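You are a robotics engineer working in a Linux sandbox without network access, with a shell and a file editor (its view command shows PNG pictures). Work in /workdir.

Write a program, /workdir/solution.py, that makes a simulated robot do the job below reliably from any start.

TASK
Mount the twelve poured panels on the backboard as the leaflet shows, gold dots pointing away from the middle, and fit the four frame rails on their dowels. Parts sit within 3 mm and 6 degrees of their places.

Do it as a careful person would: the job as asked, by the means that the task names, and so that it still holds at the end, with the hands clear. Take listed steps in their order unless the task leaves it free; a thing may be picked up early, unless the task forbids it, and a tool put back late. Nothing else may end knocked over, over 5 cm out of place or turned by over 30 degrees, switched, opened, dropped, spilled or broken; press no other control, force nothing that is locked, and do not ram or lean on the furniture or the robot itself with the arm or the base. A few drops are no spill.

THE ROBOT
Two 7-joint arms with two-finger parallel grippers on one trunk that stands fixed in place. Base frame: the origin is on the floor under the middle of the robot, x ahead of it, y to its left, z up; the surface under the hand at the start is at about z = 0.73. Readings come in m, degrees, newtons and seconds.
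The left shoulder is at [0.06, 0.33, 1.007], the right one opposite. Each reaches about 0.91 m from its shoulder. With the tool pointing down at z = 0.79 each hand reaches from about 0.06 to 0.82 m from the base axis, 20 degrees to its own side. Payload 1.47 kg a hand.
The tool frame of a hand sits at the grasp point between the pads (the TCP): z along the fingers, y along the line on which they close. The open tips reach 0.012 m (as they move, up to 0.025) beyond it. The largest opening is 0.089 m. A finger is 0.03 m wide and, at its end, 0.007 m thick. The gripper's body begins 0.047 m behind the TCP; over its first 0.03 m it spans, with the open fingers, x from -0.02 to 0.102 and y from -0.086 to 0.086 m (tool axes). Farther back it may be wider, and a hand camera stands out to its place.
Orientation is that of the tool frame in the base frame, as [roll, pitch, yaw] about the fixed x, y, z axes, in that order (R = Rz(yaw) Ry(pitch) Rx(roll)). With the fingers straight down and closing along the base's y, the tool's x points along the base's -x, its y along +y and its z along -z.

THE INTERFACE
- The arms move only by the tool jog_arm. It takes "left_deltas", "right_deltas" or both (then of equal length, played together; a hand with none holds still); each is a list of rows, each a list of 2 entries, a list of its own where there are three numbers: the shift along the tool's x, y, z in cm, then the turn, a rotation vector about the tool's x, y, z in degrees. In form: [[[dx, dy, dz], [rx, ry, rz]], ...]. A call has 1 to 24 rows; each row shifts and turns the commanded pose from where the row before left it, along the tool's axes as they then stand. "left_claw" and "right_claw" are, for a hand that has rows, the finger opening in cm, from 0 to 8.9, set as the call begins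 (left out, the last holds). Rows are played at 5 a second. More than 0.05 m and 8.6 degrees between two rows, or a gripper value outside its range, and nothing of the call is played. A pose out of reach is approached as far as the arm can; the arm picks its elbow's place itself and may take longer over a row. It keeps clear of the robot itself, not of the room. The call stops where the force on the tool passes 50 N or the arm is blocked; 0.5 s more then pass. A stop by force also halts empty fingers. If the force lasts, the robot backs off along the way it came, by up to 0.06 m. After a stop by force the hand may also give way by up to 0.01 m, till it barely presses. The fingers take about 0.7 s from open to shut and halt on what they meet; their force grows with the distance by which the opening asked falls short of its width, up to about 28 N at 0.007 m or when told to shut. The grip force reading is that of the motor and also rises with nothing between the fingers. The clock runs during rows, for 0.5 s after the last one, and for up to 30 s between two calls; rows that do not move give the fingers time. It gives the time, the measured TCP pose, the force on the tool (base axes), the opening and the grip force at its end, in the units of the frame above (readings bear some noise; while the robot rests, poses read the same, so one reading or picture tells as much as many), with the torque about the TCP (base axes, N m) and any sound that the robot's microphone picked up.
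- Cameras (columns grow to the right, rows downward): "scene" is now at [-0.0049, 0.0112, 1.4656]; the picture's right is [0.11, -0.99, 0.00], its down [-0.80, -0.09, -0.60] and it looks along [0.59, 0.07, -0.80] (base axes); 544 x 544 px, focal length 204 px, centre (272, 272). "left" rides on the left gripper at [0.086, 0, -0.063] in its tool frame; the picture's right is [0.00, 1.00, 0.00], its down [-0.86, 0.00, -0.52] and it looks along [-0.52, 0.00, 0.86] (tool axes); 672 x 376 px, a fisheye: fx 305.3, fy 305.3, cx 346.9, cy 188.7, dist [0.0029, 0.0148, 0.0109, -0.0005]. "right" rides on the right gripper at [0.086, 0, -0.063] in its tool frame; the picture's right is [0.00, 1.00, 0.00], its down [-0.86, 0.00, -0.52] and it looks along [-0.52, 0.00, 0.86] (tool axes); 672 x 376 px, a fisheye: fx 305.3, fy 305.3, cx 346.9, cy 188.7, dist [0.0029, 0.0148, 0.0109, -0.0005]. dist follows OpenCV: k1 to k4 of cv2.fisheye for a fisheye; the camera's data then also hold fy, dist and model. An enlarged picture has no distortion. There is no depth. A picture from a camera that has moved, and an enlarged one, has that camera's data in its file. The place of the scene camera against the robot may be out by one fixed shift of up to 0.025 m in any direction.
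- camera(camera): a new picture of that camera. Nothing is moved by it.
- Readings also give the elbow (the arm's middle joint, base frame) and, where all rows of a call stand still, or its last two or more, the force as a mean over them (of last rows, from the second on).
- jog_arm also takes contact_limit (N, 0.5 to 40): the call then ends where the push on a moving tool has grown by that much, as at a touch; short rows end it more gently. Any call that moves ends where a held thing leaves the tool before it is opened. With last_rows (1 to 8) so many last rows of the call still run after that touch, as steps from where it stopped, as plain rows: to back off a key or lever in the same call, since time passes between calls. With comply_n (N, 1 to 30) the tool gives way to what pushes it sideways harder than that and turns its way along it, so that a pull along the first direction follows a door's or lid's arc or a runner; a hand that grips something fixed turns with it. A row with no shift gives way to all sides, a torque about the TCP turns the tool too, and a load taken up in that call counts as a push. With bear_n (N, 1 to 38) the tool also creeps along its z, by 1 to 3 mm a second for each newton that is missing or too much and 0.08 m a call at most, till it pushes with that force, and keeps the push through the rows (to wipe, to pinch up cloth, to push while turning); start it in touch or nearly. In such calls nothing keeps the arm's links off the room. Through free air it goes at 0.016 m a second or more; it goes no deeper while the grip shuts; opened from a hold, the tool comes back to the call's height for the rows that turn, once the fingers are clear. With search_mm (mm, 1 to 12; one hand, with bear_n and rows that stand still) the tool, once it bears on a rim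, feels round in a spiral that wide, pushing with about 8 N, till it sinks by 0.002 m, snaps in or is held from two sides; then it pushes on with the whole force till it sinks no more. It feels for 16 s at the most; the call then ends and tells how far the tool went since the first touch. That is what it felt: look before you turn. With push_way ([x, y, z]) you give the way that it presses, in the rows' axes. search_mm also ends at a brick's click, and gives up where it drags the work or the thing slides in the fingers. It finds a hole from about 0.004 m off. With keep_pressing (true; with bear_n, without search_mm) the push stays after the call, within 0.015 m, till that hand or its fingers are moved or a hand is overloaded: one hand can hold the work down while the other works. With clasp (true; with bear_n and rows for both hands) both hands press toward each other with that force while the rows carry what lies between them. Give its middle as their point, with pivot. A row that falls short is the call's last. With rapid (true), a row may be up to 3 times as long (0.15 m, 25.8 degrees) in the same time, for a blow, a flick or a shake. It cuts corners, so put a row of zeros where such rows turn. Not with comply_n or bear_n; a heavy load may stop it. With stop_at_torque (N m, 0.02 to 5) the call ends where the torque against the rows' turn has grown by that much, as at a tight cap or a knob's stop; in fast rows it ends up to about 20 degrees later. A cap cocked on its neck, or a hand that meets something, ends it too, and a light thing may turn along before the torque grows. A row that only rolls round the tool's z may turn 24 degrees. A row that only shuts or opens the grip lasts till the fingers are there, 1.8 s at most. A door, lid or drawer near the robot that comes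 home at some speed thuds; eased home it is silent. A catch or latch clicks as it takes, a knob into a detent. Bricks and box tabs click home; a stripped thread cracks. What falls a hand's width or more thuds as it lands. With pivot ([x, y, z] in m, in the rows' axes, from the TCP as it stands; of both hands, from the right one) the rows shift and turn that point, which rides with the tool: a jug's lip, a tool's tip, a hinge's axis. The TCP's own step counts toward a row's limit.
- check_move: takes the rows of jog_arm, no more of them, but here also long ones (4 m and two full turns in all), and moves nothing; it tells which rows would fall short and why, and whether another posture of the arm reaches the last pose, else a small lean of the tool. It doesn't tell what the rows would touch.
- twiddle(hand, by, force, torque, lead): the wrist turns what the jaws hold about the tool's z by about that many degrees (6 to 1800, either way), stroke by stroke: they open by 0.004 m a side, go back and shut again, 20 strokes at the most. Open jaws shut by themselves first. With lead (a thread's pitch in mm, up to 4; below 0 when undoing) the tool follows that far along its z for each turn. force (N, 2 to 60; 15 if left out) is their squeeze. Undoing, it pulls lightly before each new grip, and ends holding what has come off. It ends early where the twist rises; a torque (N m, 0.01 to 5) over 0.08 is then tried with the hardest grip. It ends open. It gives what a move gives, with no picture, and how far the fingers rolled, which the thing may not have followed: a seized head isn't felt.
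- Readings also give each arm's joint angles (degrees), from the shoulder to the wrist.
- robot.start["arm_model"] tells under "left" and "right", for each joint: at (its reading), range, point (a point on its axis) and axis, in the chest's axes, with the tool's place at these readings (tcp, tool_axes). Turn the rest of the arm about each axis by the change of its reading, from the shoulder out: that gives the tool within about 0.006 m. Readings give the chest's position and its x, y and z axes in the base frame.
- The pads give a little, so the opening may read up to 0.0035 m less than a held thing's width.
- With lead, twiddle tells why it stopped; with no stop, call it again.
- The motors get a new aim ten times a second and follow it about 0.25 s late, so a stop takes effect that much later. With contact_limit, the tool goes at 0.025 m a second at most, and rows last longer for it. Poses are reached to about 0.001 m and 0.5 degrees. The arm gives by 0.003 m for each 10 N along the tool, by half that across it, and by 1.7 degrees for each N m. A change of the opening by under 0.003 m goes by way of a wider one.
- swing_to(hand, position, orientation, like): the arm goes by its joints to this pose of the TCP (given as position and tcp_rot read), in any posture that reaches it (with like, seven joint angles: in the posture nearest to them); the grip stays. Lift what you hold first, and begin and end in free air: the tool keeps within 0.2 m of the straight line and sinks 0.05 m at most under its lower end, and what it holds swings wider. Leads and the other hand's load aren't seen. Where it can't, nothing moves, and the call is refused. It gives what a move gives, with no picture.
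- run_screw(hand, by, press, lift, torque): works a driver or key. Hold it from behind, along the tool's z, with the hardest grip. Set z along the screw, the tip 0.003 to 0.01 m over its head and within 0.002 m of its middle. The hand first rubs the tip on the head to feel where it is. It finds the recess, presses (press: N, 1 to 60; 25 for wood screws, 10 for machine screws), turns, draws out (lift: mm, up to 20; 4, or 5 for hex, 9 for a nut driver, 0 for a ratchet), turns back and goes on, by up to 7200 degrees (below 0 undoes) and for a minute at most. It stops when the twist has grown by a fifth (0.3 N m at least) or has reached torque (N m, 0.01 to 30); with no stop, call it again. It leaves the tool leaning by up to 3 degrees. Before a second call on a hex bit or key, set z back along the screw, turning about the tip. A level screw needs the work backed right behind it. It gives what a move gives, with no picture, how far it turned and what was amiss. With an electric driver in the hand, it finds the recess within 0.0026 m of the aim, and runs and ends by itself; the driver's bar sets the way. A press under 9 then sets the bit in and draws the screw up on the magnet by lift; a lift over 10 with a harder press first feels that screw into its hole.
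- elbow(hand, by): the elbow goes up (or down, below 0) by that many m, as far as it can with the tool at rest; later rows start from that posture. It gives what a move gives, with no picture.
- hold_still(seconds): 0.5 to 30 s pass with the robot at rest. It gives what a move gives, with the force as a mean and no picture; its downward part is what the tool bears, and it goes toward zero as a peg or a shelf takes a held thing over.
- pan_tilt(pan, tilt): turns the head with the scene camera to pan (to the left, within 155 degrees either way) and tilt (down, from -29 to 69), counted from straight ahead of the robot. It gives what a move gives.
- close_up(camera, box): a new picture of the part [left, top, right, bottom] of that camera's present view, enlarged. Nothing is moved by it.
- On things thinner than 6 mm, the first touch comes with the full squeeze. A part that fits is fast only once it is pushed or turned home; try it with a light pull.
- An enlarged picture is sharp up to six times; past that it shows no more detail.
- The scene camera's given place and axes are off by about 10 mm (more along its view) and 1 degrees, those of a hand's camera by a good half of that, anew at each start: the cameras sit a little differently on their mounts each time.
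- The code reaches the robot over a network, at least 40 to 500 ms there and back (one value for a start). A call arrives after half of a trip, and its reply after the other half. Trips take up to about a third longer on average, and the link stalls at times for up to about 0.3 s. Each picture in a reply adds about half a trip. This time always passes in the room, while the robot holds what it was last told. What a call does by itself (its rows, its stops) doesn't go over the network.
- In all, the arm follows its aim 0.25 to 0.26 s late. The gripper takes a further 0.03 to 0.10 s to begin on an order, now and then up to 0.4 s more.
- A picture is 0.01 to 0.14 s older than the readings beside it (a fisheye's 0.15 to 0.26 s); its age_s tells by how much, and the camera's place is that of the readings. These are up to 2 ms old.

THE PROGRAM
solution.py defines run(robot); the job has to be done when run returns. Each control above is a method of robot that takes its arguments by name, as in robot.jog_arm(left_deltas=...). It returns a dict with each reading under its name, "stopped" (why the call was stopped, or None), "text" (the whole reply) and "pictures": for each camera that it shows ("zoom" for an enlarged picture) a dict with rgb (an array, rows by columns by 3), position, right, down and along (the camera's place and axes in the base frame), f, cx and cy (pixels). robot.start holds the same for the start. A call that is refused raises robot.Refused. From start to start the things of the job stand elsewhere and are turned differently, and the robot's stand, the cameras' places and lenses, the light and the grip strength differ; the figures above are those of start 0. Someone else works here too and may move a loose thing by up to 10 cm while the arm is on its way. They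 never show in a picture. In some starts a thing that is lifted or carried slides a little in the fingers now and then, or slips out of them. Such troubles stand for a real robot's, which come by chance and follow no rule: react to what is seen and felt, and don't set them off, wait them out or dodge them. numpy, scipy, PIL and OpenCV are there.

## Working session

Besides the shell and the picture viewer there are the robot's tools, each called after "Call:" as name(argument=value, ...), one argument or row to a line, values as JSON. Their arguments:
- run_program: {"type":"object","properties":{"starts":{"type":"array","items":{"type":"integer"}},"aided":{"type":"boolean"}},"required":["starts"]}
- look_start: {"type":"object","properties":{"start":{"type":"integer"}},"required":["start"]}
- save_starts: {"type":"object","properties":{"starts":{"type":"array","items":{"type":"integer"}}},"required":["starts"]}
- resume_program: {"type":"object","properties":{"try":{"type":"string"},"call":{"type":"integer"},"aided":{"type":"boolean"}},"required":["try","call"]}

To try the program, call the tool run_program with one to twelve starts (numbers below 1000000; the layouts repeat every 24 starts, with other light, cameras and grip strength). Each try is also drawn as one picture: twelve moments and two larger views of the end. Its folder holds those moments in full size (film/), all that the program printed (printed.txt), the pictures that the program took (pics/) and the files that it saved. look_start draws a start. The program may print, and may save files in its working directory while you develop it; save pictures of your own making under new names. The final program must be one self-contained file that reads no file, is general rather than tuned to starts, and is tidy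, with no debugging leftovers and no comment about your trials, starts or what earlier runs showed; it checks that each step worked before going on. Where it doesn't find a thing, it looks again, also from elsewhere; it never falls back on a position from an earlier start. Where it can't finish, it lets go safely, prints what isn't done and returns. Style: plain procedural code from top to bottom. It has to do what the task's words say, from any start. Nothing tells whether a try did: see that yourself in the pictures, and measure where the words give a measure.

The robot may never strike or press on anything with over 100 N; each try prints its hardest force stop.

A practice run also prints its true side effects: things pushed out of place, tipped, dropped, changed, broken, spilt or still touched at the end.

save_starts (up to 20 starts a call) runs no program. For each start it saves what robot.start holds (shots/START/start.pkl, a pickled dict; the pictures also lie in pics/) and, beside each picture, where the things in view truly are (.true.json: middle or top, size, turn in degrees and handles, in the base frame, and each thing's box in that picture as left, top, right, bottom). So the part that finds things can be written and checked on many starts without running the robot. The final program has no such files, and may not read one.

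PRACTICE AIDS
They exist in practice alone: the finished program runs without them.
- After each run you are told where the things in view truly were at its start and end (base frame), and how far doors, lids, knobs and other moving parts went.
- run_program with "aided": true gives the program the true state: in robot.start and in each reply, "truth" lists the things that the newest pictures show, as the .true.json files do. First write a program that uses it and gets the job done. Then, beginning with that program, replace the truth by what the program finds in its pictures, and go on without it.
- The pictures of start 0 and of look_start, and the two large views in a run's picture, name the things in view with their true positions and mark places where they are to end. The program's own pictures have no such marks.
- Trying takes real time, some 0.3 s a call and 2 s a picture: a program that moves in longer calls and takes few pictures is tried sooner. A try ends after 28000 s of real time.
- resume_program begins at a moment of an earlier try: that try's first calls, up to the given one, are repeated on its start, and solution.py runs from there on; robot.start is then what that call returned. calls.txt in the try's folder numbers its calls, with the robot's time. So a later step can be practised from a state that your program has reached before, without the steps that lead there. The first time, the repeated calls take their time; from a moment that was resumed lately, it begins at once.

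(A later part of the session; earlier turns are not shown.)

```bash
cd /workdir && cat src/p3c_rails.py src/p3d_survey.py
```

```text
# ---------------------------------------------------------------- rails

def woodiness(colours):
    """About 1 for the rails' wood, 0.2 for the table's and below 0 for greys."""
    return (0.85 - (colours[..., 2] + 2) / (colours[..., 0] + 2)) / 0.3


def box_edges(half, eye):
    """The edges of a box's faces that are seen from eye, each with its face to the right, and which are creases."""
    edges, creases = [], []
    for normal, out in itertools.permutations(np.vstack([np.eye(3), -np.eye(3)]), 2):
        if normal @ out == 0 and normal @ eye > abs(normal @ half):
            middle, way = (normal + out) * half, np.cross(out, normal) * half
            edges.append((middle - way, middle + way))
            creases.append(out @ eye > abs(out @ half))
    return np.array(edges), np.array(creases)


def rail_edges(picture, half, pose, reach):
    """A sighting (picture, points, edges found) of a rail near a pose, and which points are on its ends."""
    edges, creases = box_edges(half, apply(inv(pose), picture["pose"][:3, 3]))
    pieces, sources = cut_up(edges, 0.012)
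    crease = creases[sources][:, None]

    def weigh(right, left):
        inside, outside = woodiness(right), woodiness(left)
        rating = np.where(crease, (np.minimum(inside, outside) + 0.1) * (reach < 0.005), np.minimum(inside, 1) - outside)
        return np.clip(rating / 0.3, 0, 1) * (inside > -0.1)

    found = find_edges(picture, apply(pose, pieces), reach, weigh)
    shown = ~np.isnan(colours_at(picture, apply(pose, pieces))).any((1, 2))
    return (picture, pieces.mean(1)[shown], [values[shown] for values in found])


def fit_rail(pictures, half, pose, spread=LOOSE, reach=0.012):
    """A rail's pose in pictures, from a rough one; how much of its length and of its better end is borne out."""
    rough = pose
    while reach > 0.001:
        sightings = [rail_edges(picture, half, pose, reach) for picture in pictures]
        pose = fit_pose(sightings, rough, spread, start=pose, tolerance=max(0.25, 150 * reach))
        reach /= 1.7
    points = np.vstack([points for _, points, _ in sightings])
    held = np.concatenate([found[2] * np.clip(2 - np.abs(edge_errors(picture, apply(pose, points), found)) / 0.5, 0, 1)
                           for picture, points, found in sightings])
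    shares = [held[chosen].sum() / (chosen.sum() + 1) for chosen in
              (np.abs(points[:, 0]) < half[0] - 1e-6, points[:, 0] >= half[0] - 1e-6, -points[:, 0] >= half[0] - 1e-6)]
    return pose, shares[0], max(shares[1:])


def ground_under(point):
    """The height of the board, the mat or the table at a point."""
    boxes = [state["furniture"][name] for name in ("board", "mat", "table")]
    return max([pose[2, 3] + half[2] for pose, half in boxes
                if np.all(np.abs(apply(inv(pose), point))[:2] < half[:2])] + [boxes[2][0][2, 3] + boxes[2][1][2]])


def fit_lying_rail(pictures, half, pose):
    """Like fit_rail for a rail that lies about: on a narrow side or a broad one, level or with one end up."""
    ground = shift(*pose[:2, 3], ground_under(pose[:3, 3])) @ turn("z", np.degrees(np.arctan2(pose[1, 0], pose[0, 0])))
    fits = []
    for (roll, height), slack in itertools.product(((0, half[2]), (90, half[1])), (1, 10)):
        spread = np.abs(np.kron(np.eye(2), turn("x", roll)[:3, :3])) @ (0.01, 0.01, 0.0005 * slack, 0.005, 0.01 * slack, 0.05)
        fit = fit_rail(pictures, half, ground @ shift(z=height) @ turn("x", roll), spread)
        fits.append((fit[1] + 0.3 * fit[2] - 0.2 * (slack > 1), fit))
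    return max(fits, key=lambda entry: entry[0])[1]


def hole_darkness(picture, half, pose):
    """How much darker than the wood beside them the places of a rail's holes are, of those in the picture."""
    darkness = []
    for sign in (1, -1):
        middle = sign * (half[0] - HOLE_INSET[half is LONG_RAIL])
        strip = colours_at(picture, plane_points(pose @ shift(middle, 0, -half[2]), 0.015, 0.002, 0.0005), 0.001)
        along = strip.mean((1, 2))
        darkness.append(1 - along.min() / np.median(along))
    return np.nan_to_num(darkness).max()


def spot_rails(pictures, half, hidden):
    """Rough poses of rails of one length in the pictures, the likeliest first; boxes in hidden are left out."""
    step, area = 0.002, state["board"] @ shift(-0.02, 0, 0.002)
    points = plane_points(area, 0.32, 0.62, step)
    wood, slant = np.zeros(points.shape[:2], np.float32), np.full(points.shape[:2], np.inf)
    for picture in pictures:
        seen, sight = woodiness(colours_at(picture, points, step / 2)), points - picture["pose"][:3, 3]
        here = norm(sight[..., :2], axis=-1) / -sight[..., 2]
        better = (here < slant) & ~np.isnan(seen)
        wood[better], slant[better] = np.clip(seen[better], 0, 1), here[better]
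    for pose, size in hidden:
        wood[(np.abs(apply(inv(pose), points)) < size + (0.002, 0.002, 0.02)).all(-1)] = 0
    spots, reach = [], int(half[0] / step)
    for yaw in range(0, 180, 2):
        turned = plane_points(area @ turn("z", yaw), 0.7, 0.7, step)
        flat = np.nan_to_num(sample(wood, (apply(inv(area), points[0, 0]) - apply(inv(area), turned))[..., 1::-1] / step))
        quarter, whole, end = (cv2.blur(flat, size) for size in ((7, reach // 2), (3, 2 * reach), (7, 3)))
        score = (np.min([np.roll(quarter, k * reach // 4, 0) for k in (-3, -1, 1, 3)], 0)
                 - np.minimum(np.roll(whole, 12, 1), np.roll(whole, -12, 1))
                 + 0.15 * sum(np.roll(end, sign * (reach - 3), 0) - np.roll(end, sign * (reach + 4), 0) for sign in (1, -1)))
        for row, column in zip(*np.nonzero((score == cv2.dilate(score, np.ones((31, 15)))) & (score > 0.2))):
            spots.append((score[row, column], moved_to(area @ turn("z", yaw), turned[row, column])))
    poses = []
    for _, pose in sorted(spots, key=lambda spot: -spot[0]):
        if all(gap(pose[None, :3, 3], [(other, half * 0.8)]) > 0.008 for other in poses):
            poses.append(pose)
    return poses[:5]


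# ---------------------------------------------------------------- finding the parts

def overlaps(pose, half, part):
    """Whether a box would share room with a part."""
    inner = box_points(-half, half, 0.01) * (0.9, 0.7, 0)
    return part["pose"] is not None and gap(apply(pose, inner), [(part["pose"], part["half"])]) < -0.003


def find_panels(views, panels):
    """Gives these panels their poses where the views (picture, area, half size) show them."""
    finds = []
    for picture, area, half in views:
        for part, (score, rough) in zip(panels, spot_panels(picture, area, half, panels)):
            if score > 0.6:
                pose, face, edges = fit_panel(picture, part, rough)
                if face > 0.55 and edges > 0.3 and face + edges > 1.15:
                    finds.append((2 * face + edges, part, pose))
    for _, part, pose in sorted(finds, key=lambda find: -find[0]):
        if part["pose"] is None and not any(overlaps(pose, PANEL, other) for other in state["parts"] if is_panel(other)):
            part["pose"] = pose


def find_rails(pictures, rails):
    """Gives these rails, all of one length, the poses of such rails in the pictures as aren't known yet."""
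    half = rails[0]["half"]
    hidden = [(part["pose"], part["half"] + 0.003) for part in state["parts"] if part["pose"] is not None]
    fits = []
    for rough in spot_rails(pictures, half, hidden + [state["furniture"]["leaflet"]]):
        outline = apply(rough, box_points(-half, half, 0.03))
        showing = [picture for picture in pictures if np.isfinite(colours_at(picture, outline)).mean() > 0.25]
        if showing:
            fits.append(fit_lying_rail(showing, half, rough))
    for pose, sides, end in sorted(fits, key=lambda fit: -fit[1] - fit[2]):
        missing = [rail for rail in rails if rail["pose"] is None]
        if missing and sides > 0.45 and sides + end > 1.05 and not any(overlaps(pose, half, other) for other in state["parts"]):
            missing[0]["pose"] = pose


def survey(middles, half, distance, second_choice=False):
    """Looks over areas of the table for all the parts whose places aren't known."""
    views = []
    for middle in middles:
        area = moved_to(state["board"], np.r_[middle[:2], state["board"][2, 3] - 0.002])
        for hand in nearer_first(middle)[::-1 if second_choice else 1]:
            picture = look(hand, apply(area, corners(np.r_[half, 0])), distance)
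            if picture:
                views.append((picture, area, half))
                break
    for size in (PANEL, LONG_RAIL, SHORT_RAIL):
        missing = [part for part in state["parts"] if part["half"] is size and part["pose"] is None]
        if missing and views and size is PANEL:
            find_panels(views, missing)
        elif missing and views:
            find_rails([picture for picture, _, _ in views], missing)


def survey_table(offset=0.0):
    """Looks over the whole table; with an offset, from other places."""
    tiles = ((-0.14, 0.42), (0.08, 0.42), (0.08, 0.16), (-0.14, 0.16), (-0.14, -0.16), (0.08, -0.16), (0.08, -0.42), (-0.14, -0.42))
    survey(apply(state["board"], [(x - offset, y + offset, 0) for x, y in tiles]), np.array([0.13, 0.17]), 0.4 - offset)


def lose(part, near):
    part["pose"], part["lost at"] = None, np.array(near)


def search(part):
    """Looks for a part where it was last, then from beside that, then all over the table."""
    if "lost at" in part:
        reach = np.full(2, 0.11 + part["half"][0] / 2)
        survey([part["lost at"]], reach, 2.6 * reach[0])
        if part["pose"] is None:
            survey(part["lost at"] + corners(np.array([0.06, 0.08, 0]))[[0, 2, 6, 4]], reach, 2.6 * reach[0])
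    for offset in (0.0, 0.04):
        if part["pose"] is None:
            survey_table(offset)
    if part["pose"] is None:
        raise Trouble("it isn't to be found")


def measure_rail(part, hand):
    """Looks at a lying rail from both sides."""
    rough, half = part["pose"], part["half"]
    pictures = []
    for side in (1, -1):
        across = side * np.cross((0, 0, 1), rough[:3, 0])

        def aslant(poses):
            sight = (poses @ state["mount"][hand])[:, :3, 3] - rough[:3, 3]
            return 8 * (sight @ across / norm(sight, axis=1) - 0.5) ** 2

        pictures.append(look(hand, apply(rough, corners(half + 0.015)), 0.22, aslant))
    pictures = [picture for picture in pictures if picture]
    if not pictures:
        raise Trouble(f"the {hand} camera can't be brought to see it")
    pose, sides, end = max(fit_lying_rail(pictures, half, rough), fit_rail(pictures, half, rough, LOOSE / 10, 0.006),
                           key=lambda fit: fit[1] + 0.3 * fit[2])
    if sides < 0.45 or end < 0.3:
        lose(part, rough[:3, 3])
        raise Trouble("it isn't where it was")
    pose = fit_rail(pictures, half, pose, LOOSE / 10, 0.002)[0]
    upturned = pose @ turn("x", 180)
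    if tilt_of(upturned) < 45 or (tilt_of(pose) < 45 and hole_darkness(pictures[0], half, upturned) > HOLE_DARKNESS):
        pose = upturned
    part["pose"] = pose
```

```bash
cd /workdir && cat src/p4_plan.py src/p5_job.py rec.py
```

```text
# ---------------------------------------------------------------- planning grips

def is_panel(part):
    return part["half"] is PANEL


def grip_choices(part):
    """Ways to hold a part from its top: their costs, the tool poses in the part's frame, and these rolled."""
    half = part["half"]
    if ("grips", half[0]) in state:
        return state["grips", half[0]]
    if is_panel(part):
        spins, offsets, depths = (0, 90, 180, 270), (0, -0.007, 0.007), (0.013, 0.010, 0.007)
    else:
        spins, depths = (0, 180), (0.020, 0.015, 0.011)
        offsets = np.r_[np.arange(0, half[0] - 0.04, 0.025), -np.arange(0.025, half[0] - 0.04, 0.025)]
    costs, grips, rolled = [], [], []
    for spin, lean, offset, depth in itertools.product(spins, (0, 10, -10, 20, -20, 30, 40, 50), offsets, depths):
        dip = FINGER_HALF_WIDTH * np.sin(np.radians(lean))
        grip = (shift(offset - dip, 0, half[2] - depth + abs(dip)) @ DOWN @ turn("y", lean)
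                @ shift(z=-tip_reach(2 * half[1])))
        costs.append((lean / 25) ** 2 + abs(lean) / 40 + (depths[0] - depth) * 250 + 5 * (offset / half[0]) ** 2)
        grips.append(turn("z", spin) @ grip)
        rolled.append([turn("z", spin) @ turn("x", roll) @ grip for roll in ROLLS])
    state["grips", half[0]] = np.array(costs), np.array(grips), np.array(rolled)
    return state["grips", half[0]]


def reach_cost(hand, poses):
    spare = spare_reach(hand, poses)
    return np.where(spare > 0.001, 40 * np.maximum(0, 0.025 - spare), np.inf)


def move_costs(part, part_pose, goals):
    """The tool poses for taking a part, by grip and roll, and the cost by hand, grip, roll and goal.

    A roll is a slant between the pads and the part's sides, which the closing fingers square up.
    """
    costs, grips, rolled = grip_choices(part)
    takes = part_pose @ rolled
    puts = np.array([goal for _, goal in goals]) @ grips[:, None]
    fixed = (costs[:, None, None] + ((ROLLS / 10) ** 2 + np.abs(ROLLS) / 10)[:, None]
             + np.array([cost for cost, _ in goals]))
    return takes, np.array([fixed + reach_cost(hand, takes)[:, :, None] + reach_cost(hand, puts)[:, None]
                            for hand in HANDS])


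def above(pose, part_pose, part):
    """The tool pose from which a part is let down to part_pose, or to which it is lifted from there."""
    lowest = apply(part_pose, corners(part["half"]))[:, 2].min()
    return shift(z=max(0.02, state["board"][2, 3] + 0.042 - lowest)) @ pose


def hover_pose(pose):
    return pose @ shift(z=-HOVER)


def try_take(hand, part, part_pose, pose):
    """(extra cost, opening) if the hand can come in, grip and lift at this tool pose; else None."""
    boxes = obstacles(hand, but=part)
    width = 2 * np.abs(apply(inv(pose) @ part_pose, corners(part["half"]))[:, 1]).max()
    own = [(part_pose, part["half"])]
    best = None
    for play in (0.007, 0.005, 0.003):
        opening = min(OPEN, width + 2 * play)
        free = min(room_for_hand(pose, opening, boxes), room_for_hand(pose, 2 * part["half"][1], boxes))
        if free > 0.0012 and gap(apply(pose, BODY_POINTS), own) > 0.008:
            free = min([free] + [room_for_hand(pose @ shift(z=-back), opening, boxes) for back in (0.015, 0.03, HOVER)])
            cost = (0.007 - play) * 150 + max(0, 0.0025 - free) * 600
            if free > 0.0012 and (best is None or cost < best[0]):
                best = cost, opening
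            if free > 0.0025:
                break
    if best and all(posture(hand, stop) is not None
                    for stop in (pose, hover_pose(pose), above(pose, part_pose, part))):
        return best
    return None


def release_opening(part):
    return 2 * part["half"][1] + 0.0055


def can_set_down(hand, part, part_pose, pose):
    boxes = obstacles(hand, but=part)
    stops = (pose, above(pose, part_pose, part), pose @ shift(z=-0.015), pose @ shift(z=-0.03), hover_pose(pose))
    return (all(room_for_hand(stop, release_opening(part), boxes) > 0.0005 for stop in stops)
            and all(posture(hand, stop) is not None for stop in (stops[0], stops[1], stops[-1])))


def plan_move(part, part_pose, goals, limit=np.inf, takes_tried=None):
    """The cheapest way to bring a part to one of the goals (cost, pose) in one grip; or None."""
    takes, costs = move_costs(part, part_pose, goals)
    grips = grip_choices(part)[1]
    takes_tried = {} if takes_tried is None else takes_tried
    best, puts_tried, routes_tried = None, {}, set()
    for index in np.argsort(costs, axis=None):
        h, g, r, k = np.unravel_index(index, costs.shape)
        hand, take, goal, cost = HANDS[h], takes[g, r], goals[k][1], costs[h, g, r, k]
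        if cost >= limit or len(routes_tried) > 10:
            break
        if puts_tried.get((h, g, k)) is False:
            continue
        if (h, g, r) not in takes_tried:
            takes_tried[h, g, r] = try_take(hand, part, part_pose, take)
        if takes_tried[h, g, r] is None or cost + takes_tried[h, g, r][0] >= limit:
            continue
        if (h, g, k) not in puts_tried:
            puts_tried[h, g, k] = can_set_down(hand, part, goal, goal @ grips[g])
        kind = h, k, tuple(np.round(grips[g][:3, 0], 1))
        if not puts_tried[h, g, k] or kind in routes_tried:
            continue
        if route(hand, above(take, part_pose, part), above(goal @ grips[g], goal, part),
                 2 * part["half"][1], (part, inv(grips[g]))):
            best = {"cost": cost + takes_tried[h, g, r][0], "hand": hand, "grip": grips[g], "take": take,
                    "goal": goal, "opening": takes_tried[h, g, r][1]}
            limit = best["cost"] - 0.2
        else:
            routes_tried.add(kind)
    return best


def seats(part, place):
    """The goals (cost, pose) for mounting a part; a rail may go on either way round, and a little aslant."""
    if is_panel(part):
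        return [(0.0, place)]
    mouth = shift(z=-part["half"][2])
    return [(abs(slant) * 0.8, place @ mouth @ turn("x", slant) @ inv(mouth) @ turn("z", spin))
            for spin in (0, 180) for slant in (0, 4, -4, 8, -8, 12, -12, 16, -16)]


def resting_places(part):
    """Free places where a part can lie for a moment, as (cost, pose)."""
    board, half = state["board"], part["half"]
    mat, mat_half = state["furniture"]["mat"]
    others = [box for box in obstacles(None, but=part) if box[0] is not mat]
    outline = box_points(-half, half, 0.015) + (0, 0, 0.002)
    places = []
    for spin in (0, 90):
        extent = np.abs(apply(turn("z", spin), corners(half))).max(0)
        span = mat_half - extent - 0.004
        for x, y in itertools.product(np.linspace(-span[0], span[0], 12), np.linspace(-span[1], span[1], 29)):
            pose = mat @ shift(x, y, mat_half[2] + half[2]) @ turn("z", spin)
            clear = all(norm((pose - other)[:2, 3]) > 0.05 or apart(pose, other)[1] > 45 for _, other in places)
            if clear and gap(apply(pose, outline), [box for box in others if box[1][2] < 0.1]) > 0.014:
                places += [(0.0, pose), (0.0, pose @ turn("z", 180))]
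    if is_panel(part):
        for cell in CELLS:
            pose = board @ shift(*cell) @ shift(z=half[2])
            if gap(apply(pose, outline), [(other["pose"], other["half"]) for other in state["parts"]
                                          if other is not part and other["pose"] is not None]) > 0.01:
                places += [(2.0, pose @ turn("z", spin)) for spin in (0, 90, 180, 270)]
    return places


def plan_part(part, goals):
    """The next move toward the goals: straight there, or by way of a resting place; or None."""
    takes_tried = {}
    best = plan_move(part, part["pose"], goals, takes_tried=takes_tried)
    limit = best["cost"] - REGRIP_COST if best else np.inf
    best = best and dict(best, final=True)
    if limit <= move_costs(part, part["pose"], [(0, part["pose"])])[1].min():
        return best
    rests = [(move_costs(part, part["pose"], [(cost, rest)])[1].min() + move_costs(part, rest, goals)[1].min()
              + 3 * apart(rest, goals[0][1])[0], cost, rest) for cost, rest in resting_places(part)]
    for tried, (bound, cost, rest) in enumerate(sorted(rests, key=lambda entry: entry[0])):
        if bound >= limit or tried > (10 if best else 40):
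            break
        first = plan_move(part, part["pose"], [(cost, rest)], limit, takes_tried)
        second = first and plan_move(part, rest, goals, limit - first["cost"])
        if second:
            best, limit = dict(first, final=False), first["cost"] + second["cost"] - 0.5
    return best



# ---------------------------------------------------------------- handling the parts

def feel_to(hand, goal, step=0.004, limit=5):
    """Moves gently to a pose; returns whether something stopped the tool."""
    for _ in range(4):
        if jog(hand, goal, step, contact_limit=limit):
            return True
        distance, angle = apart(tool(hand), goal)
        if distance < 0.0005 and angle < 0.3:
            break
    return False


def glide(hand, goal):
    """Goes a short way through free air."""
    angles = posture(hand, goal, reading(hand, "joint angles"))
    if angles is None:
        raise Trouble(f"the {hand} hand doesn't reach there")
    swing(hand, goal, angles)


def back_off(hand):
    """Draws a hand back along its fingers, as far as it hovers."""
    stopped = jog(hand, hover_pose(tool(hand)), 0.01)
    if stopped:
        raise Trouble(f"the {hand} hand was stopped: {stopped}")


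def see_again(part, hand):
    """Measures a part from where a hand hovers over it; it counts as lost if it isn't there."""
    last, half = part["pose"], part["half"]
    if is_panel(part):
        pose, face, edges = fit_panel(snap(hand, apply(last, corners(half + 0.025))), part, last)
        there = face > 0.3 and edges > 0.5 and face + edges > 1.2
    else:
        near = tool(hand)[:3, 3] + (0, 0, -HOVER)
        picture = snap(hand, near + corners(np.array([0.08, 0.08, 0.02])))
        pose, sides, _ = fit_rail([picture], half, last, LOOSE / 20, 0.005)
        there = sides > 0.35 and apart(pose, last)[0] < 0.005 and apart(pose, last)[1] < 3
    if not there:
        lose(part, last[:3, 3])
        raise Trouble("it isn't where it was")
    part["pose"] = pose


def grip_width(part, held):
    return 2 * np.abs(held[1, :3]) @ part["half"]


def still_holds(hand):
    part, held = state[hand]["load"]
    return abs(reading(hand, "width") - 2 * part["half"][np.abs(held[1, :3]).argmax()]) < 0.004


def check_load(hand):
    """Measures how a hand holds its part; returns the part's pose in the tool's frame."""
    part, held = state[hand]["load"]
    if not still_holds(hand):
        raise Trouble("it has slipped out")
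    guess, half = tool(hand) @ held, part["half"]
    if is_panel(part):
        picture = snap(hand, apply(guess, corners(half + 0.012)))
        fits = []
        for slid, tipped in ((0, 0), (0.008, 0), (-0.008, 0), (0, 20), (0, -20)):
            fits.append(fit_panel(picture, part, tool(hand) @ shift(x=slid) @ turn("y", tipped) @ held))
            if fits[-1][1] > 0.5 and fits[-1][2] > 0.7:
                break
        pose, face, edges = max(fits, key=lambda fit: fit[1] + fit[2])
        seen = face > 0.25 and edges > 0.4 and face + edges > 1.0
    else:
        pictures = [snap(hand, apply(tool(hand), [(0.1, 0.03, 0), (-0.06, -0.03, 0)]))]
        across = np.abs(held[1, :3])
        spread = np.r_[0.005 - 0.0045 * across, 0.004 + 0.05 * across]
        pose, sides, _ = fit_rail(pictures, half, guess, spread, 0.006)
        seen = sides > 0.35
        if seen and state["head is fitted"]:
            pictures.append(snap("scene", apply(pose, corners(half + 0.02))))
            both, _, end = fit_rail(pictures, half, pose, spread * (1, 0.1, 0.1, 0.1, 0.1, 0.1))
            pose = both if end > 0.35 else pose
    if not seen:
        raise Trouble("it doesn't lie in the fingers as it should")
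    state[hand]["load"] = part, inv(tool(hand)) @ pose
    return state[hand]["load"][1]


def pick_up(part, plan):
    """Takes a part as planned; False if a close look at it calls for a new plan."""
    hand, relative = plan["hand"], inv(part["pose"]) @ plan["take"]
    work_with(hand)
    travel(hand, hover_pose(plan["take"]))
    set_fingers(hand, max(plan["opening"], 0.06))
    expected = part["pose"]
    see_again(part, hand)
    take = part["pose"] @ relative
    room = try_take(hand, part, part["pose"], take)
    if room is None or apart(expected, part["pose"])[0] > 0.012:
        return False
    set_fingers(hand, room[1])
    glide(hand, take @ shift(z=-0.035))
    if feel_to(hand, take) and apart(tool(hand), take)[0] > 0.003:
        part["bad grips"].append(take)
        back_off(hand)
        raise Trouble("a finger met something on the way down")
    state[hand]["load"] = part, inv(tool(hand)) @ part["pose"]
    state[hand]["load"] = part, inv(plan["grip"])
    lifted = above(tool(hand), part["pose"], part)
    lose(part, part["pose"][:3, 3])
    set_fingers(hand, 0)
    if not still_holds(hand):
        part["bad grips"].append(take)
        raise Trouble("the fingers didn't close on it")
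    if jog(hand, lifted, 0.008):
        raise Trouble("it didn't come up")
    check_load(hand)
    return True


def press_down(hand, force, rows=6, **options):
    """Bears straight down with this force."""
    call("jog_arm", **{f"{hand}_deltas": [[[0, 0, 0], [0, 0, 0]]] * rows}, bear_n=force,
         push_way=(-tool(hand)[2, :3]).tolist(), **options)


def short_of(hand, goal):
    """How far the held part's middle is above its goal."""
    return (tool(hand) @ state[hand]["load"][1] - goal)[2, 3]


def let_go(hand):
    """Opens the fingers a little and draws them back."""
    part, held = state[hand]["load"]
    part["pose"], state[hand]["load"] = tool(hand) @ held, None
    set_fingers(hand, reading(hand, "width") + 0.0055)
    back_off(hand)
    set_fingers(hand, OPEN)


def carry(hand, goal):
    """Brings the held part over a goal."""
    part, held = state[hand]["load"]
    if not can_set_down(hand, part, goal, goal @ inv(held)):
        raise Trouble("it can't be set down as it is held")
    travel(hand, above(goal @ inv(held), goal, part))


def set_down(hand, goal):
    """Lays the held part down at a free place."""
    carry(hand, goal)
    held = check_load(hand)
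    feel_to(hand, shift(z=-0.004) @ goal @ inv(held), 0.003, 4)
    if short_of(hand, goal) > 0.006:
        jog(hand, shift(z=0.03) @ tool(hand), 0.008)
        raise Trouble("something is in the way where it was to lie")
    let_go(hand)


def seat(hand, goal, aside):
    """Sets the held part on its pegs, coming down a little aside of them."""
    part = state[hand]["load"][0]
    over = shift(z=PEG_HEIGHT + 0.003) @ goal
    carry(hand, shift(*aside) @ goal)
    for attempt in range(3):
        met = feel_to(hand, shift(*aside) @ over @ inv(state[hand]["load"][1]))
        held = check_load(hand)
        if not met and not feel_to(hand, over @ inv(held), 0.002):
            feel_to(hand, shift(z=-0.003) @ goal @ inv(held), 0.0015, 6)
            press_down(hand, 12, comply_n=3)
            if short_of(hand, goal) > 0.004 and attempt:
                press_down(hand, 12, search_mm=5)
            if short_of(hand, goal) < 0.004:
                let_go(hand)
                return
        jog(hand, above(tool(hand), tool(hand) @ held, part), 0.008)
        glide(hand, above(shift(*aside) @ goal @ inv(check_load(hand)), goal, part))
    raise Trouble("it doesn't go on its pegs")


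def put_away(hand):
    """Lays a held part down on the mat, or where it is if there is no other way."""
    part, held = state[hand]["load"]
    here = tool(hand) @ held
    places = sorted(resting_places(part), key=lambda place: apart(here, place[1])[0] + apart(here, place[1])[1] / 500)
    for _, place in [place for place in places if can_set_down(hand, part, place[1], place[1] @ inv(held))][:4]:
        try:
            return set_down(hand, place)
        except Trouble:
            if not still_holds(hand):
                return None
    feel_to(hand, shift(z=ground_under(here[:3, 3]) - here[2, 3]) @ tool(hand), 0.003, 4)
    return let_go(hand)


def recover():
    """Leaves both hands empty and clear of the work."""
    for hand in HANDS:
        if state[hand]["load"] and still_holds(hand):
            put_away(hand)
        if state[hand]["load"]:
            lose(state[hand]["load"][0], tool(hand)[:3, 3])
            state[hand]["load"] = None
            set_fingers(hand, min(OPEN, reading(hand, "width") + 0.0055))
        if tool(hand)[2, 3] < state["board"][2, 3] + 0.05:
            back_off(hand)


# ---------------------------------------------------------------- the job

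def is_in_place(part, place):
    if part["pose"] is None:
        return False
    errors = [apart(part["pose"], place @ turn("z", spin)) for spin in ((0,) if is_panel(part) else (0, 180))]
    return any(distance < 0.0028 and angle < 4 for distance, angle in errors)


def advance(part, place, aside):
    """Makes one move with a part toward its place, and looks at the outcome."""
    plan = plan_part(part, seats(part, place))
    if plan and not is_panel(part):
        measure_rail(part, plan["hand"])
        plan = plan_part(part, seats(part, place))
    if plan is None:
        raise Trouble("there is no way to take it to its place")
    if not pick_up(part, plan):
        return
    if plan["final"]:
        seat(plan["hand"], plan["goal"], aside)
    else:
        set_down(plan["hand"], plan["goal"])
    see_again(part, plan["hand"])


def fill(place, candidates, aside):
    """Mounts one of the candidates at a place; returns it, or None."""
    for _ in range(12):
        done = [part for part in candidates if is_in_place(part, place)]
        if done:
            return done[0]
        try:
            for part in candidates:
                if part["pose"] is None:
                    search(part)
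            advance(min(candidates, key=lambda part: move_costs(part, part["pose"], seats(part, place))[1].min()), place, aside)
        except Trouble as trouble:
            print(f"{candidates[0]['name']}: {trouble}")
            recover()
    return None


def run(robot):
    begin(robot)
    calibrate()
    read_leaflet()
    board = state["board"]
    state["parts"] += [{"name": name, "half": half, "pose": None} for name, half in
                       [("long rail", LONG_RAIL), ("short rail", SHORT_RAIL)] * 2]
    for part in state["parts"]:
        part["bad grips"] = []
    survey_table()
    for part in state["parts"][:12]:
        fill(part["place"], [part], np.zeros(3))
    rails = state["parts"][12:]
    for half, x, y in ((LONG_RAIL, 0.108, 0), (SHORT_RAIL, 0, 0.14), (SHORT_RAIL, 0, -0.14), (LONG_RAIL, -0.108, 0)):
        place = board @ shift(x, y, half[2]) @ turn("z", 90 * (half is LONG_RAIL))
        rail = fill(place, [rail for rail in rails if rail["half"] is half], -0.003 * (x <= 0) * board[:3, 0])
        rails = [other for other in rails if other is not rail]
    for hand in HANDS:
        park(hand)


import pickle, time, traceback
REC={'pics':[],'tag':'cal'}; LOG=open('log.txt','w'); T0=time.time()
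def log(*a): print(f"{state['reply']['clock']:6.0f}",*a,file=LOG,flush=True)
def r1(v,k=1000): return np.round(np.array(v,float)*k,1).tolist()
def p6(T): s=six_of(T); return str(r1(s[:3])+r1(s[3:],57.3))
_snap=snap
def snap(camera,points):
    p=_snap(camera,points)
    REC['pics'].append(dict({k:v for k,v in p.items() if k not in('rgb','smooth')},png=cv2.imencode('.png',p['rgb'])[1],tag=REC['tag'],clock=state['reply']['clock'],
       width=state['reply'].get(camera+'_width')))
    return p
NCALL=[0]
_call=call
def call(name,**k):
    r=_call(name,**k); NCALL[0]+=1
    if r.get('stopped') or 'bear_n' in k:
        h=k.get('hand') or ('left' if 'left_deltas' in k else 'right')
        log('    ',name,{a:b for a,b in k.items() if a in('bear_n','comply_n','search_mm','contact_limit')},str(r['stopped'])[:110],'F',r[h+'_force'],'z',r[h+'_position'][2],r.get('sound',''))
    return r
def wrap(name,before=None,after=None):
    f=globals()[name]
    def g(*a,**k):
        b=before(*a,**k) if before else None
        r=f(*a,**k)
        if after: after(r,b,*a,**k)
        return r
    globals()[name]=g
def desc(part,plan):
    if not plan: return 'NONE'
    g=plan['grip']
    return f"{plan['hand']} cost {plan['cost']:.1f} lean {np.degrees(np.arcsin(g[2,0])):.0f} off {r1(g[:3,3])} roll {apart(plan['take'],part['pose']@g)[1]:.0f} slant {tilt_of(plan['goal']):.0f} open {plan['opening']:.3f}"+('' if plan['final'] else ' REST '+p6(inv(state['board'])@plan['goal']))
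def tag(t): REC['tag']=t
wrap('calibrate',None,lambda r,b:log('board',p6(state['board']),state['head is fitted']))
wrap('read_leaflet',lambda:tag('leaflet'),lambda r,b:(log('leaflet',p6(inv(state['board'])@state['furniture']['leaflet'][0])),REC.update(faces=[p['face'] for p in state['parts']])))
wrap('survey',lambda *a,**k:tag('survey'),lambda r,b,m,*a,**k:log('survey',len(m),'pic',len(REC['pics']),'missing',[p['name'] for p in state['parts'] if p['pose'] is None]))
wrap('plan_part',lambda part,goals:(tag(part['name']),time.time())[1],lambda r,b,part,goals:log('PLAN',part['name'],p6(part['pose']),desc(part,r),f'{time.time()-b:.0f}s'))
LAST={}
wrap('fit_panel',None,lambda r,b,*a,**k:LAST.update(fit=r1(r[1:],1)))
wrap('fit_rail',None,lambda r,b,*a,**k:LAST.update(fit=LAST.get('fit',[])[-4:]+r1(r[1:],1)))
wrap('see_again',lambda part,hand:part['pose'],lambda r,b,part,hand:log('  see',len(REC['pics'])-1,p6(inv(b)@part['pose']),LAST.pop('fit')))
wrap('measure_rail',lambda part,hand:part['pose'],lambda r,b,part,hand:log('  measure',len(REC['pics'])-1,p6(inv(b)@part['pose']),LAST.pop('fit')))
wrap('check_load',lambda hand:state[hand]['load'][1],lambda r,b,hand:log('  load',len(REC['pics'])-1,p6(r@inv(b)),LAST.pop('fit'),float(reading(hand,'width'))))
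wrap('short_of',None,lambda r,b,hand,goal:log('  short',p6(inv(goal)@tool(hand)@state[hand]['load'][1])))
wrap('is_in_place',None,lambda r,b,part,place:r and log('  DONE',part['name'],p6(inv(place)@part['pose'])))
wrap('recover',lambda:log('TROUBLE',traceback.format_exc().splitlines()[-1],[l.split()[-1] for l in traceback.format_exc().splitlines() if 'File' in l],'pic',len(REC['pics'])-1,LAST.get('fit')))
_run=run
def run(robot):
    try: _run(robot)
    finally:
        REC['state']={k:v for k,v in state.items() if k in('board','mount','parts','furniture','balance')}
        pickle.dump(REC,open('rec.pkl','wb')); log('END real',round(time.time()-T0),'pics',len(REC['pics']))
```

```bash
cd /workdir && cat runs/012_start24/log.txt | cut -c1-220 | tail -n 110
```

```text
   707   short [0.5, 1.1, -0.5, 0.3, -0.1, -0.2]
   714   see 68 [-0.1, -0.7, 1.2, -0.4, 0.3, 0.2] [0.8, 1.0]
   714   DONE panel 2 of row 3 [0.4, 0.4, 0.7, -0.1, 0.2, -0.0]
   714 PLAN panel 3 of row 3 [481.2, 411.5, 749.1, -8.0, 3.7, -84.6] left cost 0.4 lean 10 off [-0.0, -1.3, 19.9] roll 0 slant 0 open 0.064 0s
   727   see 69 [-1.3, 0.1, -0.8, 6.7, 2.5, -0.9] [0.9, 1.0]
   727 PLAN panel 3 of row 3 [481.1, 412.8, 748.3, -0.7, 0.6, -85.6] left cost 0.5 lean -0 off [0.0, -0.0, 17.6] roll 0 slant 0 open 0.064 0s
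   732   see 70 [-0.4, 0.0, -0.4, 0.6, 1.1, 0.3] [0.9, 1.0]
   742   load 71 [0.6, 0.1, -1.1, 0.2, 0.6, -0.1] [0.8, 1.0] 0.0505
   751   load 72 [0.1, -0.0, -0.1, 0.1, 0.1, -0.2] [0.8, 1.0] 0.0505
   758      jog_arm {'contact_limit': 6} stopped in row 12 (left hand): the force on the tool changed by as much as was asked; the commanded pose now l F [-0.2, -0.5, 1.0] z 0.7752 
   759      jog_arm {'bear_n': 12, 'comply_n': 3} None F [0.0, 2.5, 11.6] z 0.7749 
   759   short [0.9, 0.2, -0.6, -0.1, 0.0, 0.1]
   759   short [0.9, 0.2, -0.6, -0.1, 0.0, 0.1]
   766   see 73 [0.5, 0.3, 1.8, 0.3, 0.1, -0.2] [0.9, 1.0]
   766   DONE panel 3 of row 3 [1.4, 0.5, 1.2, 0.2, 0.1, -0.0]
   766 PLAN panel 4 of row 3 [496.7, -398.7, 750.2, 4.6, -17.4, 142.0] right cost 0.0 lean -0 off [-0.0, 0.0, 17.6] roll 0 slant 0 open 0.064 0s
   778   see 74 [-0.8, 1.6, -2.6, -0.1, -0.3, -0.2] [0.9, 0.8]
   790   load 75 [-1.6, -0.1, 1.0, 0.1, -1.6, 0.6] [0.7, 0.8] 0.0499
   800   load 76 [0.4, 0.1, -0.4, 0.1, 0.3, 0.0] [0.6, 0.9] 0.0499
   805      jog_arm {'contact_limit': 6} stopped in row 12 (right hand): the force on the tool changed by as much as was asked; the commanded pose now  F [0.5, 3.3, -0.6] z 0.7771 
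   807      jog_arm {'bear_n': 12, 'comply_n': 3} None F [-2.3, 0.3, 11.5] z 0.777 
   807   short [1.2, 0.4, -0.4, -0.3, -0.3, -0.3]
   807   short [1.2, 0.4, -0.4, -0.3, -0.3, -0.3]
   814   see 77 [-0.6, 0.0, 1.2, 0.2, 0.6, 0.3] [0.9, 1.0]
   814   DONE panel 4 of row 3 [0.5, 0.5, 0.8, -0.1, 0.4, 0.0]
   814 PLAN long rail [310.1, -114.5, 754.2, -0.1, -0.0, 89.9] right cost 0.1 lean -0 off [-25.0, 0.0, 19.0] roll 0 slant 0 open 0.032 0s
   825   measure 79 [-1.6, 0.2, 1.0, 0.1, -0.2, 0.0] [0.3, 0.5, 0.9, 0.8, 0.9, 0.8]
   825 PLAN long rail [309.9, -116.1, 755.2, 0.1, -0.1, 89.9] right cost 0.1 lean -0 off [25.0, 0.0, 19.0] roll 0 slant 0 open 0.032 0s
   831   see 80 [-0.0, -0.1, -0.5, 0.0, 0.4, 0.1] [0.8, 0.2]
   842   load 82 [-1.2, -0.2, 0.9, -0.0, -0.2, 0.1] [0.9, 0.0, 0.8, 0.8] 0.0178
   842 TROUBLE <run_path>.Trouble: it can't be set down as it is held ['fill', 'advance', 'seat', 'carry'] pic 82 None
   844   load 84 [-0.3, 0.1, -0.4, 0.0, -0.1, -0.0] [0.9, 0.0, 0.7, 0.8] 0.0178
   849      jog_arm {'contact_limit': 4} stopped in row 19 (right hand): the force on the tool changed by as much as was asked; the commanded pose now  F [-0.1, -1.2, 1.4] z 0.7743 
   849   short [-0.4, 0.0, -0.3, 0.2, 0.1, -0.2]
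   856 PLAN long rail [282.9, -114.4, 754.9, 0.1, 0.2, 89.8] left cost 0.1 lean -0 off [25.0, -0.0, 19.0] roll 0 slant 0 open 0.032 0s
   878   measure 86 [-0.9, 0.5, -0.1, 0.2, -0.2, 0.0] [0.5, 0.5, 0.9, 0.7, 0.9, 0.7]
   878 PLAN long rail [282.4, -115.4, 754.8, 0.4, 0.3, 89.8] right cost 0.1 lean -0 off [-25.0, 0.0, 19.0] roll 0 slant 0 open 0.032 0s
   889   see 87 [-0.0, 0.0, -0.2, -0.0, -0.0, 0.1] [0.8, 0.5]
   901   load 89 [-0.1, -0.1, -0.3, -0.0, -0.0, 0.0] [0.8, 0.0, 0.6, 0.8] 0.0178
   911   load 91 [0.5, -0.1, 0.8, -0.0, 0.0, -0.0] [0.8, 0.0, 0.7, 0.8] 0.0178
   918      jog_arm {'contact_limit': 6} stopped in row 12 (right hand): the force on the tool changed by as much as was asked; the commanded pose now  F [-0.3, -0.4, 1.2] z 0.7845 
   920      jog_arm {'bear_n': 12, 'comply_n': 3} None F [-2.0, -1.1, 9.6] z 0.7842 
   920   short [-0.9, 0.5, -0.4, -0.2, 0.0, -0.0]
   920   short [-0.9, 0.5, -0.4, -0.2, 0.0, -0.0]
   927   see 92 [-0.1, -0.2, -0.1, 0.1, -0.0, -0.0] [0.6, 0.5]
   927   DONE long rail [1.0, -0.4, -0.5, -0.0, -0.1, 180.0]
   927 PLAN short rail [480.3, -149.4, 754.8, -0.1, -0.5, -0.1] left cost 2.3 lean -0 off [-0.0, 0.0, 28.0] roll 0 slant 0 open 0.032 2s
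   954   measure 94 [-0.4, -0.7, -0.2, -0.4, 0.5, 0.1] [0.2, 0.5, 1.0, 0.9, 1.0, 0.9]
   954 PLAN short rail [479.9, -150.1, 754.6, -0.4, -0.1, -0.0] left cost 2.3 lean -0 off [0.0, -0.0, 28.0] roll 0 slant 0 open 0.032 2s
   961   see 95 [0.2, -0.2, -0.3, 0.2, 0.0, -0.0] [0.9, 0.7]
   973   load 97 [2.6, 0.2, 1.2, 0.0, 0.8, -0.1] [0.9, 0.7, 0.5, 0.6] 0.018
   984   load 99 [-1.6, -0.2, -2.1, -0.0, -1.0, 0.1] [0.7, 0.7, 0.6, 0.9] 0.018
   992      jog_arm {'contact_limit': 6} stopped in row 13 (left hand): the force on the tool changed by as much as was asked; the commanded pose now l F [0.4, 0.7, -0.7] z 0.7919 
   994      jog_arm {'bear_n': 12, 'comply_n': 3} None F [-1.0, -0.2, 10.9] z 0.7918 
   994   short [-0.7, -0.3, -0.5, -0.1, 0.0, -0.1]
   994   short [-0.7, -0.3, -0.5, -0.1, 0.0, -0.1]
  1000   see 100 [0.2, 0.1, 0.5, -0.1, 0.1, 0.1] [0.6, 0.6]
  1000   DONE short rail [0.5, 0.2, -0.0, 0.2, 0.3, -180.0]
  1000 PLAN short rail [479.8, 249.4, 754.6, 0.1, -0.5, -0.0] left cost 0.0 lean -0 off [0.0, -0.0, 19.0] roll 0 slant 0 open 0.032 0s
  1014   measure 102 [0.5, 0.7, 0.0, -0.2, 0.6, -0.1] [0.6, 0.3, 0.9, 0.9, 0.9, 0.9]
  1014 PLAN short rail [480.3, 250.0, 754.7, -0.0, 0.1, -0.1] left cost 0.0 lean -0 off [0.0, -0.0, 19.0] roll 0 slant 0 open 0.032 0s
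  1020   see 103 [0.2, -0.3, -0.3, 0.1, 0.3, -0.0] [0.8, 0.7]
  1030   load 105 [-0.1, 0.2, -0.3, 0.0, 0.1, -0.2] [0.8, 0.0, 0.6, 0.7] 0.0181
  1039   load 107 [-1.1, -0.1, 0.9, -0.0, 0.0, 0.2] [0.7, 0.0, 0.4, 0.6] 0.0181
  1051      jog_arm {'bear_n': 12, 'comply_n': 3} None F [1.0, 2.0, 12.0] z 0.7843 
  1051   short [-1.0, -0.2, -0.5, -0.0, 0.4, 0.0]
  1051   short [-1.0, -0.2, -0.5, -0.0, 0.4, 0.0]
  1058 TROUBLE <run_path>.Trouble: it isn't where it was ['fill', 'advance', 'g', 'see_again'] pic 108 [0.3, 0.0]
  1070 survey 1 pic 110 missing []
  1070 PLAN short rail [494.7, -90.2, 764.8, -0.2, 0.1, -0.2] left cost 3.7 lean -0 off [0.0, -0.0, 28.0] roll 8 slant 0 open 0.036 6s
  1103   measure 111 [0.4, 0.4, 0.1, -0.5, 0.1, -0.0] [0.5, 0.4, 0.8, 0.7, 0.7, 0.7]
  1103 PLAN short rail [495.1, -89.8, 764.9, -0.7, 0.2, -0.2] right cost 3.6 lean -10 off [-26.7, 0.0, 30.2] roll 0 slant 0 open 0.032 6s
  1122 TROUBLE <run_path>.Trouble: it isn't where it was ['fill', 'advance', 'pick_up', 'g', 'see_again'] pic 112 [0.3, 0.6]
  1126 survey 1 pic 114 missing []
  1126 PLAN short rail [494.7, -89.7, 765.4, 0.2, 0.1, -0.2] left cost 3.5 lean -10 off [-26.7, 0.0, 30.2] roll 0 slant 0 open 0.032 5s
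  1156   measure 115 [0.4, -0.3, -0.7, -0.9, -0.2, -0.1] [0.5, 0.4, 0.7, 0.7, 0.7, 0.7]
  1156 PLAN short rail [495.1, -90.0, 764.7, -0.7, -0.0, -0.3] right cost 3.6 lean -10 off [-26.7, 0.0, 30.2] roll 0 slant 0 open 0.032 7s
  1176 TROUBLE <run_path>.Trouble: it isn't where it was ['fill', 'advance', 'pick_up', 'g', 'see_again'] pic 116 [0.3, 0.7]
  1181 survey 1 pic 118 missing []
  1181 PLAN short rail [617.6, 4.2, 744.4, -0.8, 0.3, 89.3] NONE 30s
  1181 TROUBLE <run_path>.Trouble: there is no way to take it to its place ['fill', 'advance'] pic 117 [0.3, 0.2, 0.3, 0.5, 0.2, 0.5]
  1181 PLAN short rail [617.6, 4.2, 744.4, -0.8, 0.3, 89.3] NONE 29s
  1181 TROUBLE <run_path>.Trouble: there is no way to take it to its place ['fill', 'advance'] pic 117 [0.3, 0.2, 0.3, 0.5, 0.2, 0.5]
  1181 PLAN short rail [617.6, 4.2, 744.4, -0.8, 0.3, 89.3] NONE 29s
  1181 TROUBLE <run_path>.Trouble: there is no way to take it to its place ['fill', 'advance'] pic 117 [0.3, 0.2, 0.3, 0.5, 0.2, 0.5]
  1181 PLAN short rail [617.6, 4.2, 744.4, -0.8, 0.3, 89.3] NONE 29s
  1181 TROUBLE <run_path>.Trouble: there is no way to take it to its place ['fill', 'advance'] pic 117 [0.3, 0.2, 0.3, 0.5, 0.2, 0.5]
  1181 PLAN short rail [617.6, 4.2, 744.4, -0.8, 0.3, 89.3] NONE 30s
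  1181 TROUBLE <run_path>.Trouble: there is no way to take it to its place ['fill', 'advance'] pic 117 [0.3, 0.2, 0.3, 0.5, 0.2, 0.5]
  1181 PLAN short rail [617.6, 4.2, 744.4, -0.8, 0.3, 89.3] NONE 30s
  1181 TROUBLE <run_path>.Trouble: there is no way to take it to its place ['fill', 'advance'] pic 117 [0.3, 0.2, 0.3, 0.5, 0.2, 0.5]
  1181 PLAN short rail [617.6, 4.2, 744.4, -0.8, 0.3, 89.3] NONE 30s
  1181 TROUBLE <run_path>.Trouble: there is no way to take it to its place ['fill', 'advance'] pic 117 [0.3, 0.2, 0.3, 0.5, 0.2, 0.5]
  1181 PLAN short rail [617.6, 4.2, 744.4, -0.8, 0.3, 89.3] NONE 29s
  1181 TROUBLE <run_path>.Trouble: there is no way to take it to its place ['fill', 'advance'] pic 117 [0.3, 0.2, 0.3, 0.5, 0.2, 0.5]
  1181 PLAN short rail [617.6, 4.2, 744.4, -0.8, 0.3, 89.3] NONE 29s
  1181 TROUBLE <run_path>.Trouble: there is no way to take it to its place ['fill', 'advance'] pic 117 [0.3, 0.2, 0.3, 0.5, 0.2, 0.5]
  1181 PLAN long rail [309.3, 214.3, 754.0, -0.1, -0.1, 89.9] left cost 0.0 lean -0 off [0.0, -0.0, 19.0] roll 0 slant 0 open 0.032 0s
  1226   measure 119 [0.4, -0.5, 0.8, 0.2, -0.1, 0.0] [0.3, 0.4, 0.9, 0.6, 0.9, 0.6]
  1226 PLAN long rail [309.8, 214.7, 754.9, 0.1, -0.0, 89.9] left cost 0.0 lean -0 off [-0.0, 0.0, 19.0] roll 0 slant 0 open 0.032 0s
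  1231   see 120 [-0.0, -0.3, -0.4, 0.2, 0.0, -0.1] [0.8, 0.4]
  1241   load 122 [-0.6, -0.1, -0.8, 0.0, 0.1, 0.1] [0.8, 0.0, 0.7, 0.9] 0.0181
  1253   load 124 [0.4, -0.1, -0.1, -0.0, 0.3, -0.1] [0.8, 0.0, 0.6, 0.7] 0.0181
  1258      jog_arm {'contact_limit': 6} stopped in row 12 (left hand): the force on the tool changed by as much as was asked; the commanded pose now l F [-0.2, 1.5, 0.5] z 0.7833 
  1260      jog_arm {'bear_n': 12, 'comply_n': 3} None F [-1.3, 1.3, 10.2] z 0.7832 
  1260   short [0.2, 0.6, 0.0, 0.0, 0.4, 0.1]
  1260   short [0.2, 0.6, 0.0, 0.0, 0.4, 0.1]
  1267   see 125 [0.0, -0.4, 0.1, 0.2, -0.0, 0.0] [0.4, 0.5]
  1267   DONE long rail [-0.2, -0.2, 0.1, 0.6, -0.3, -179.8]
  1274 END real 1360 pics 126
```

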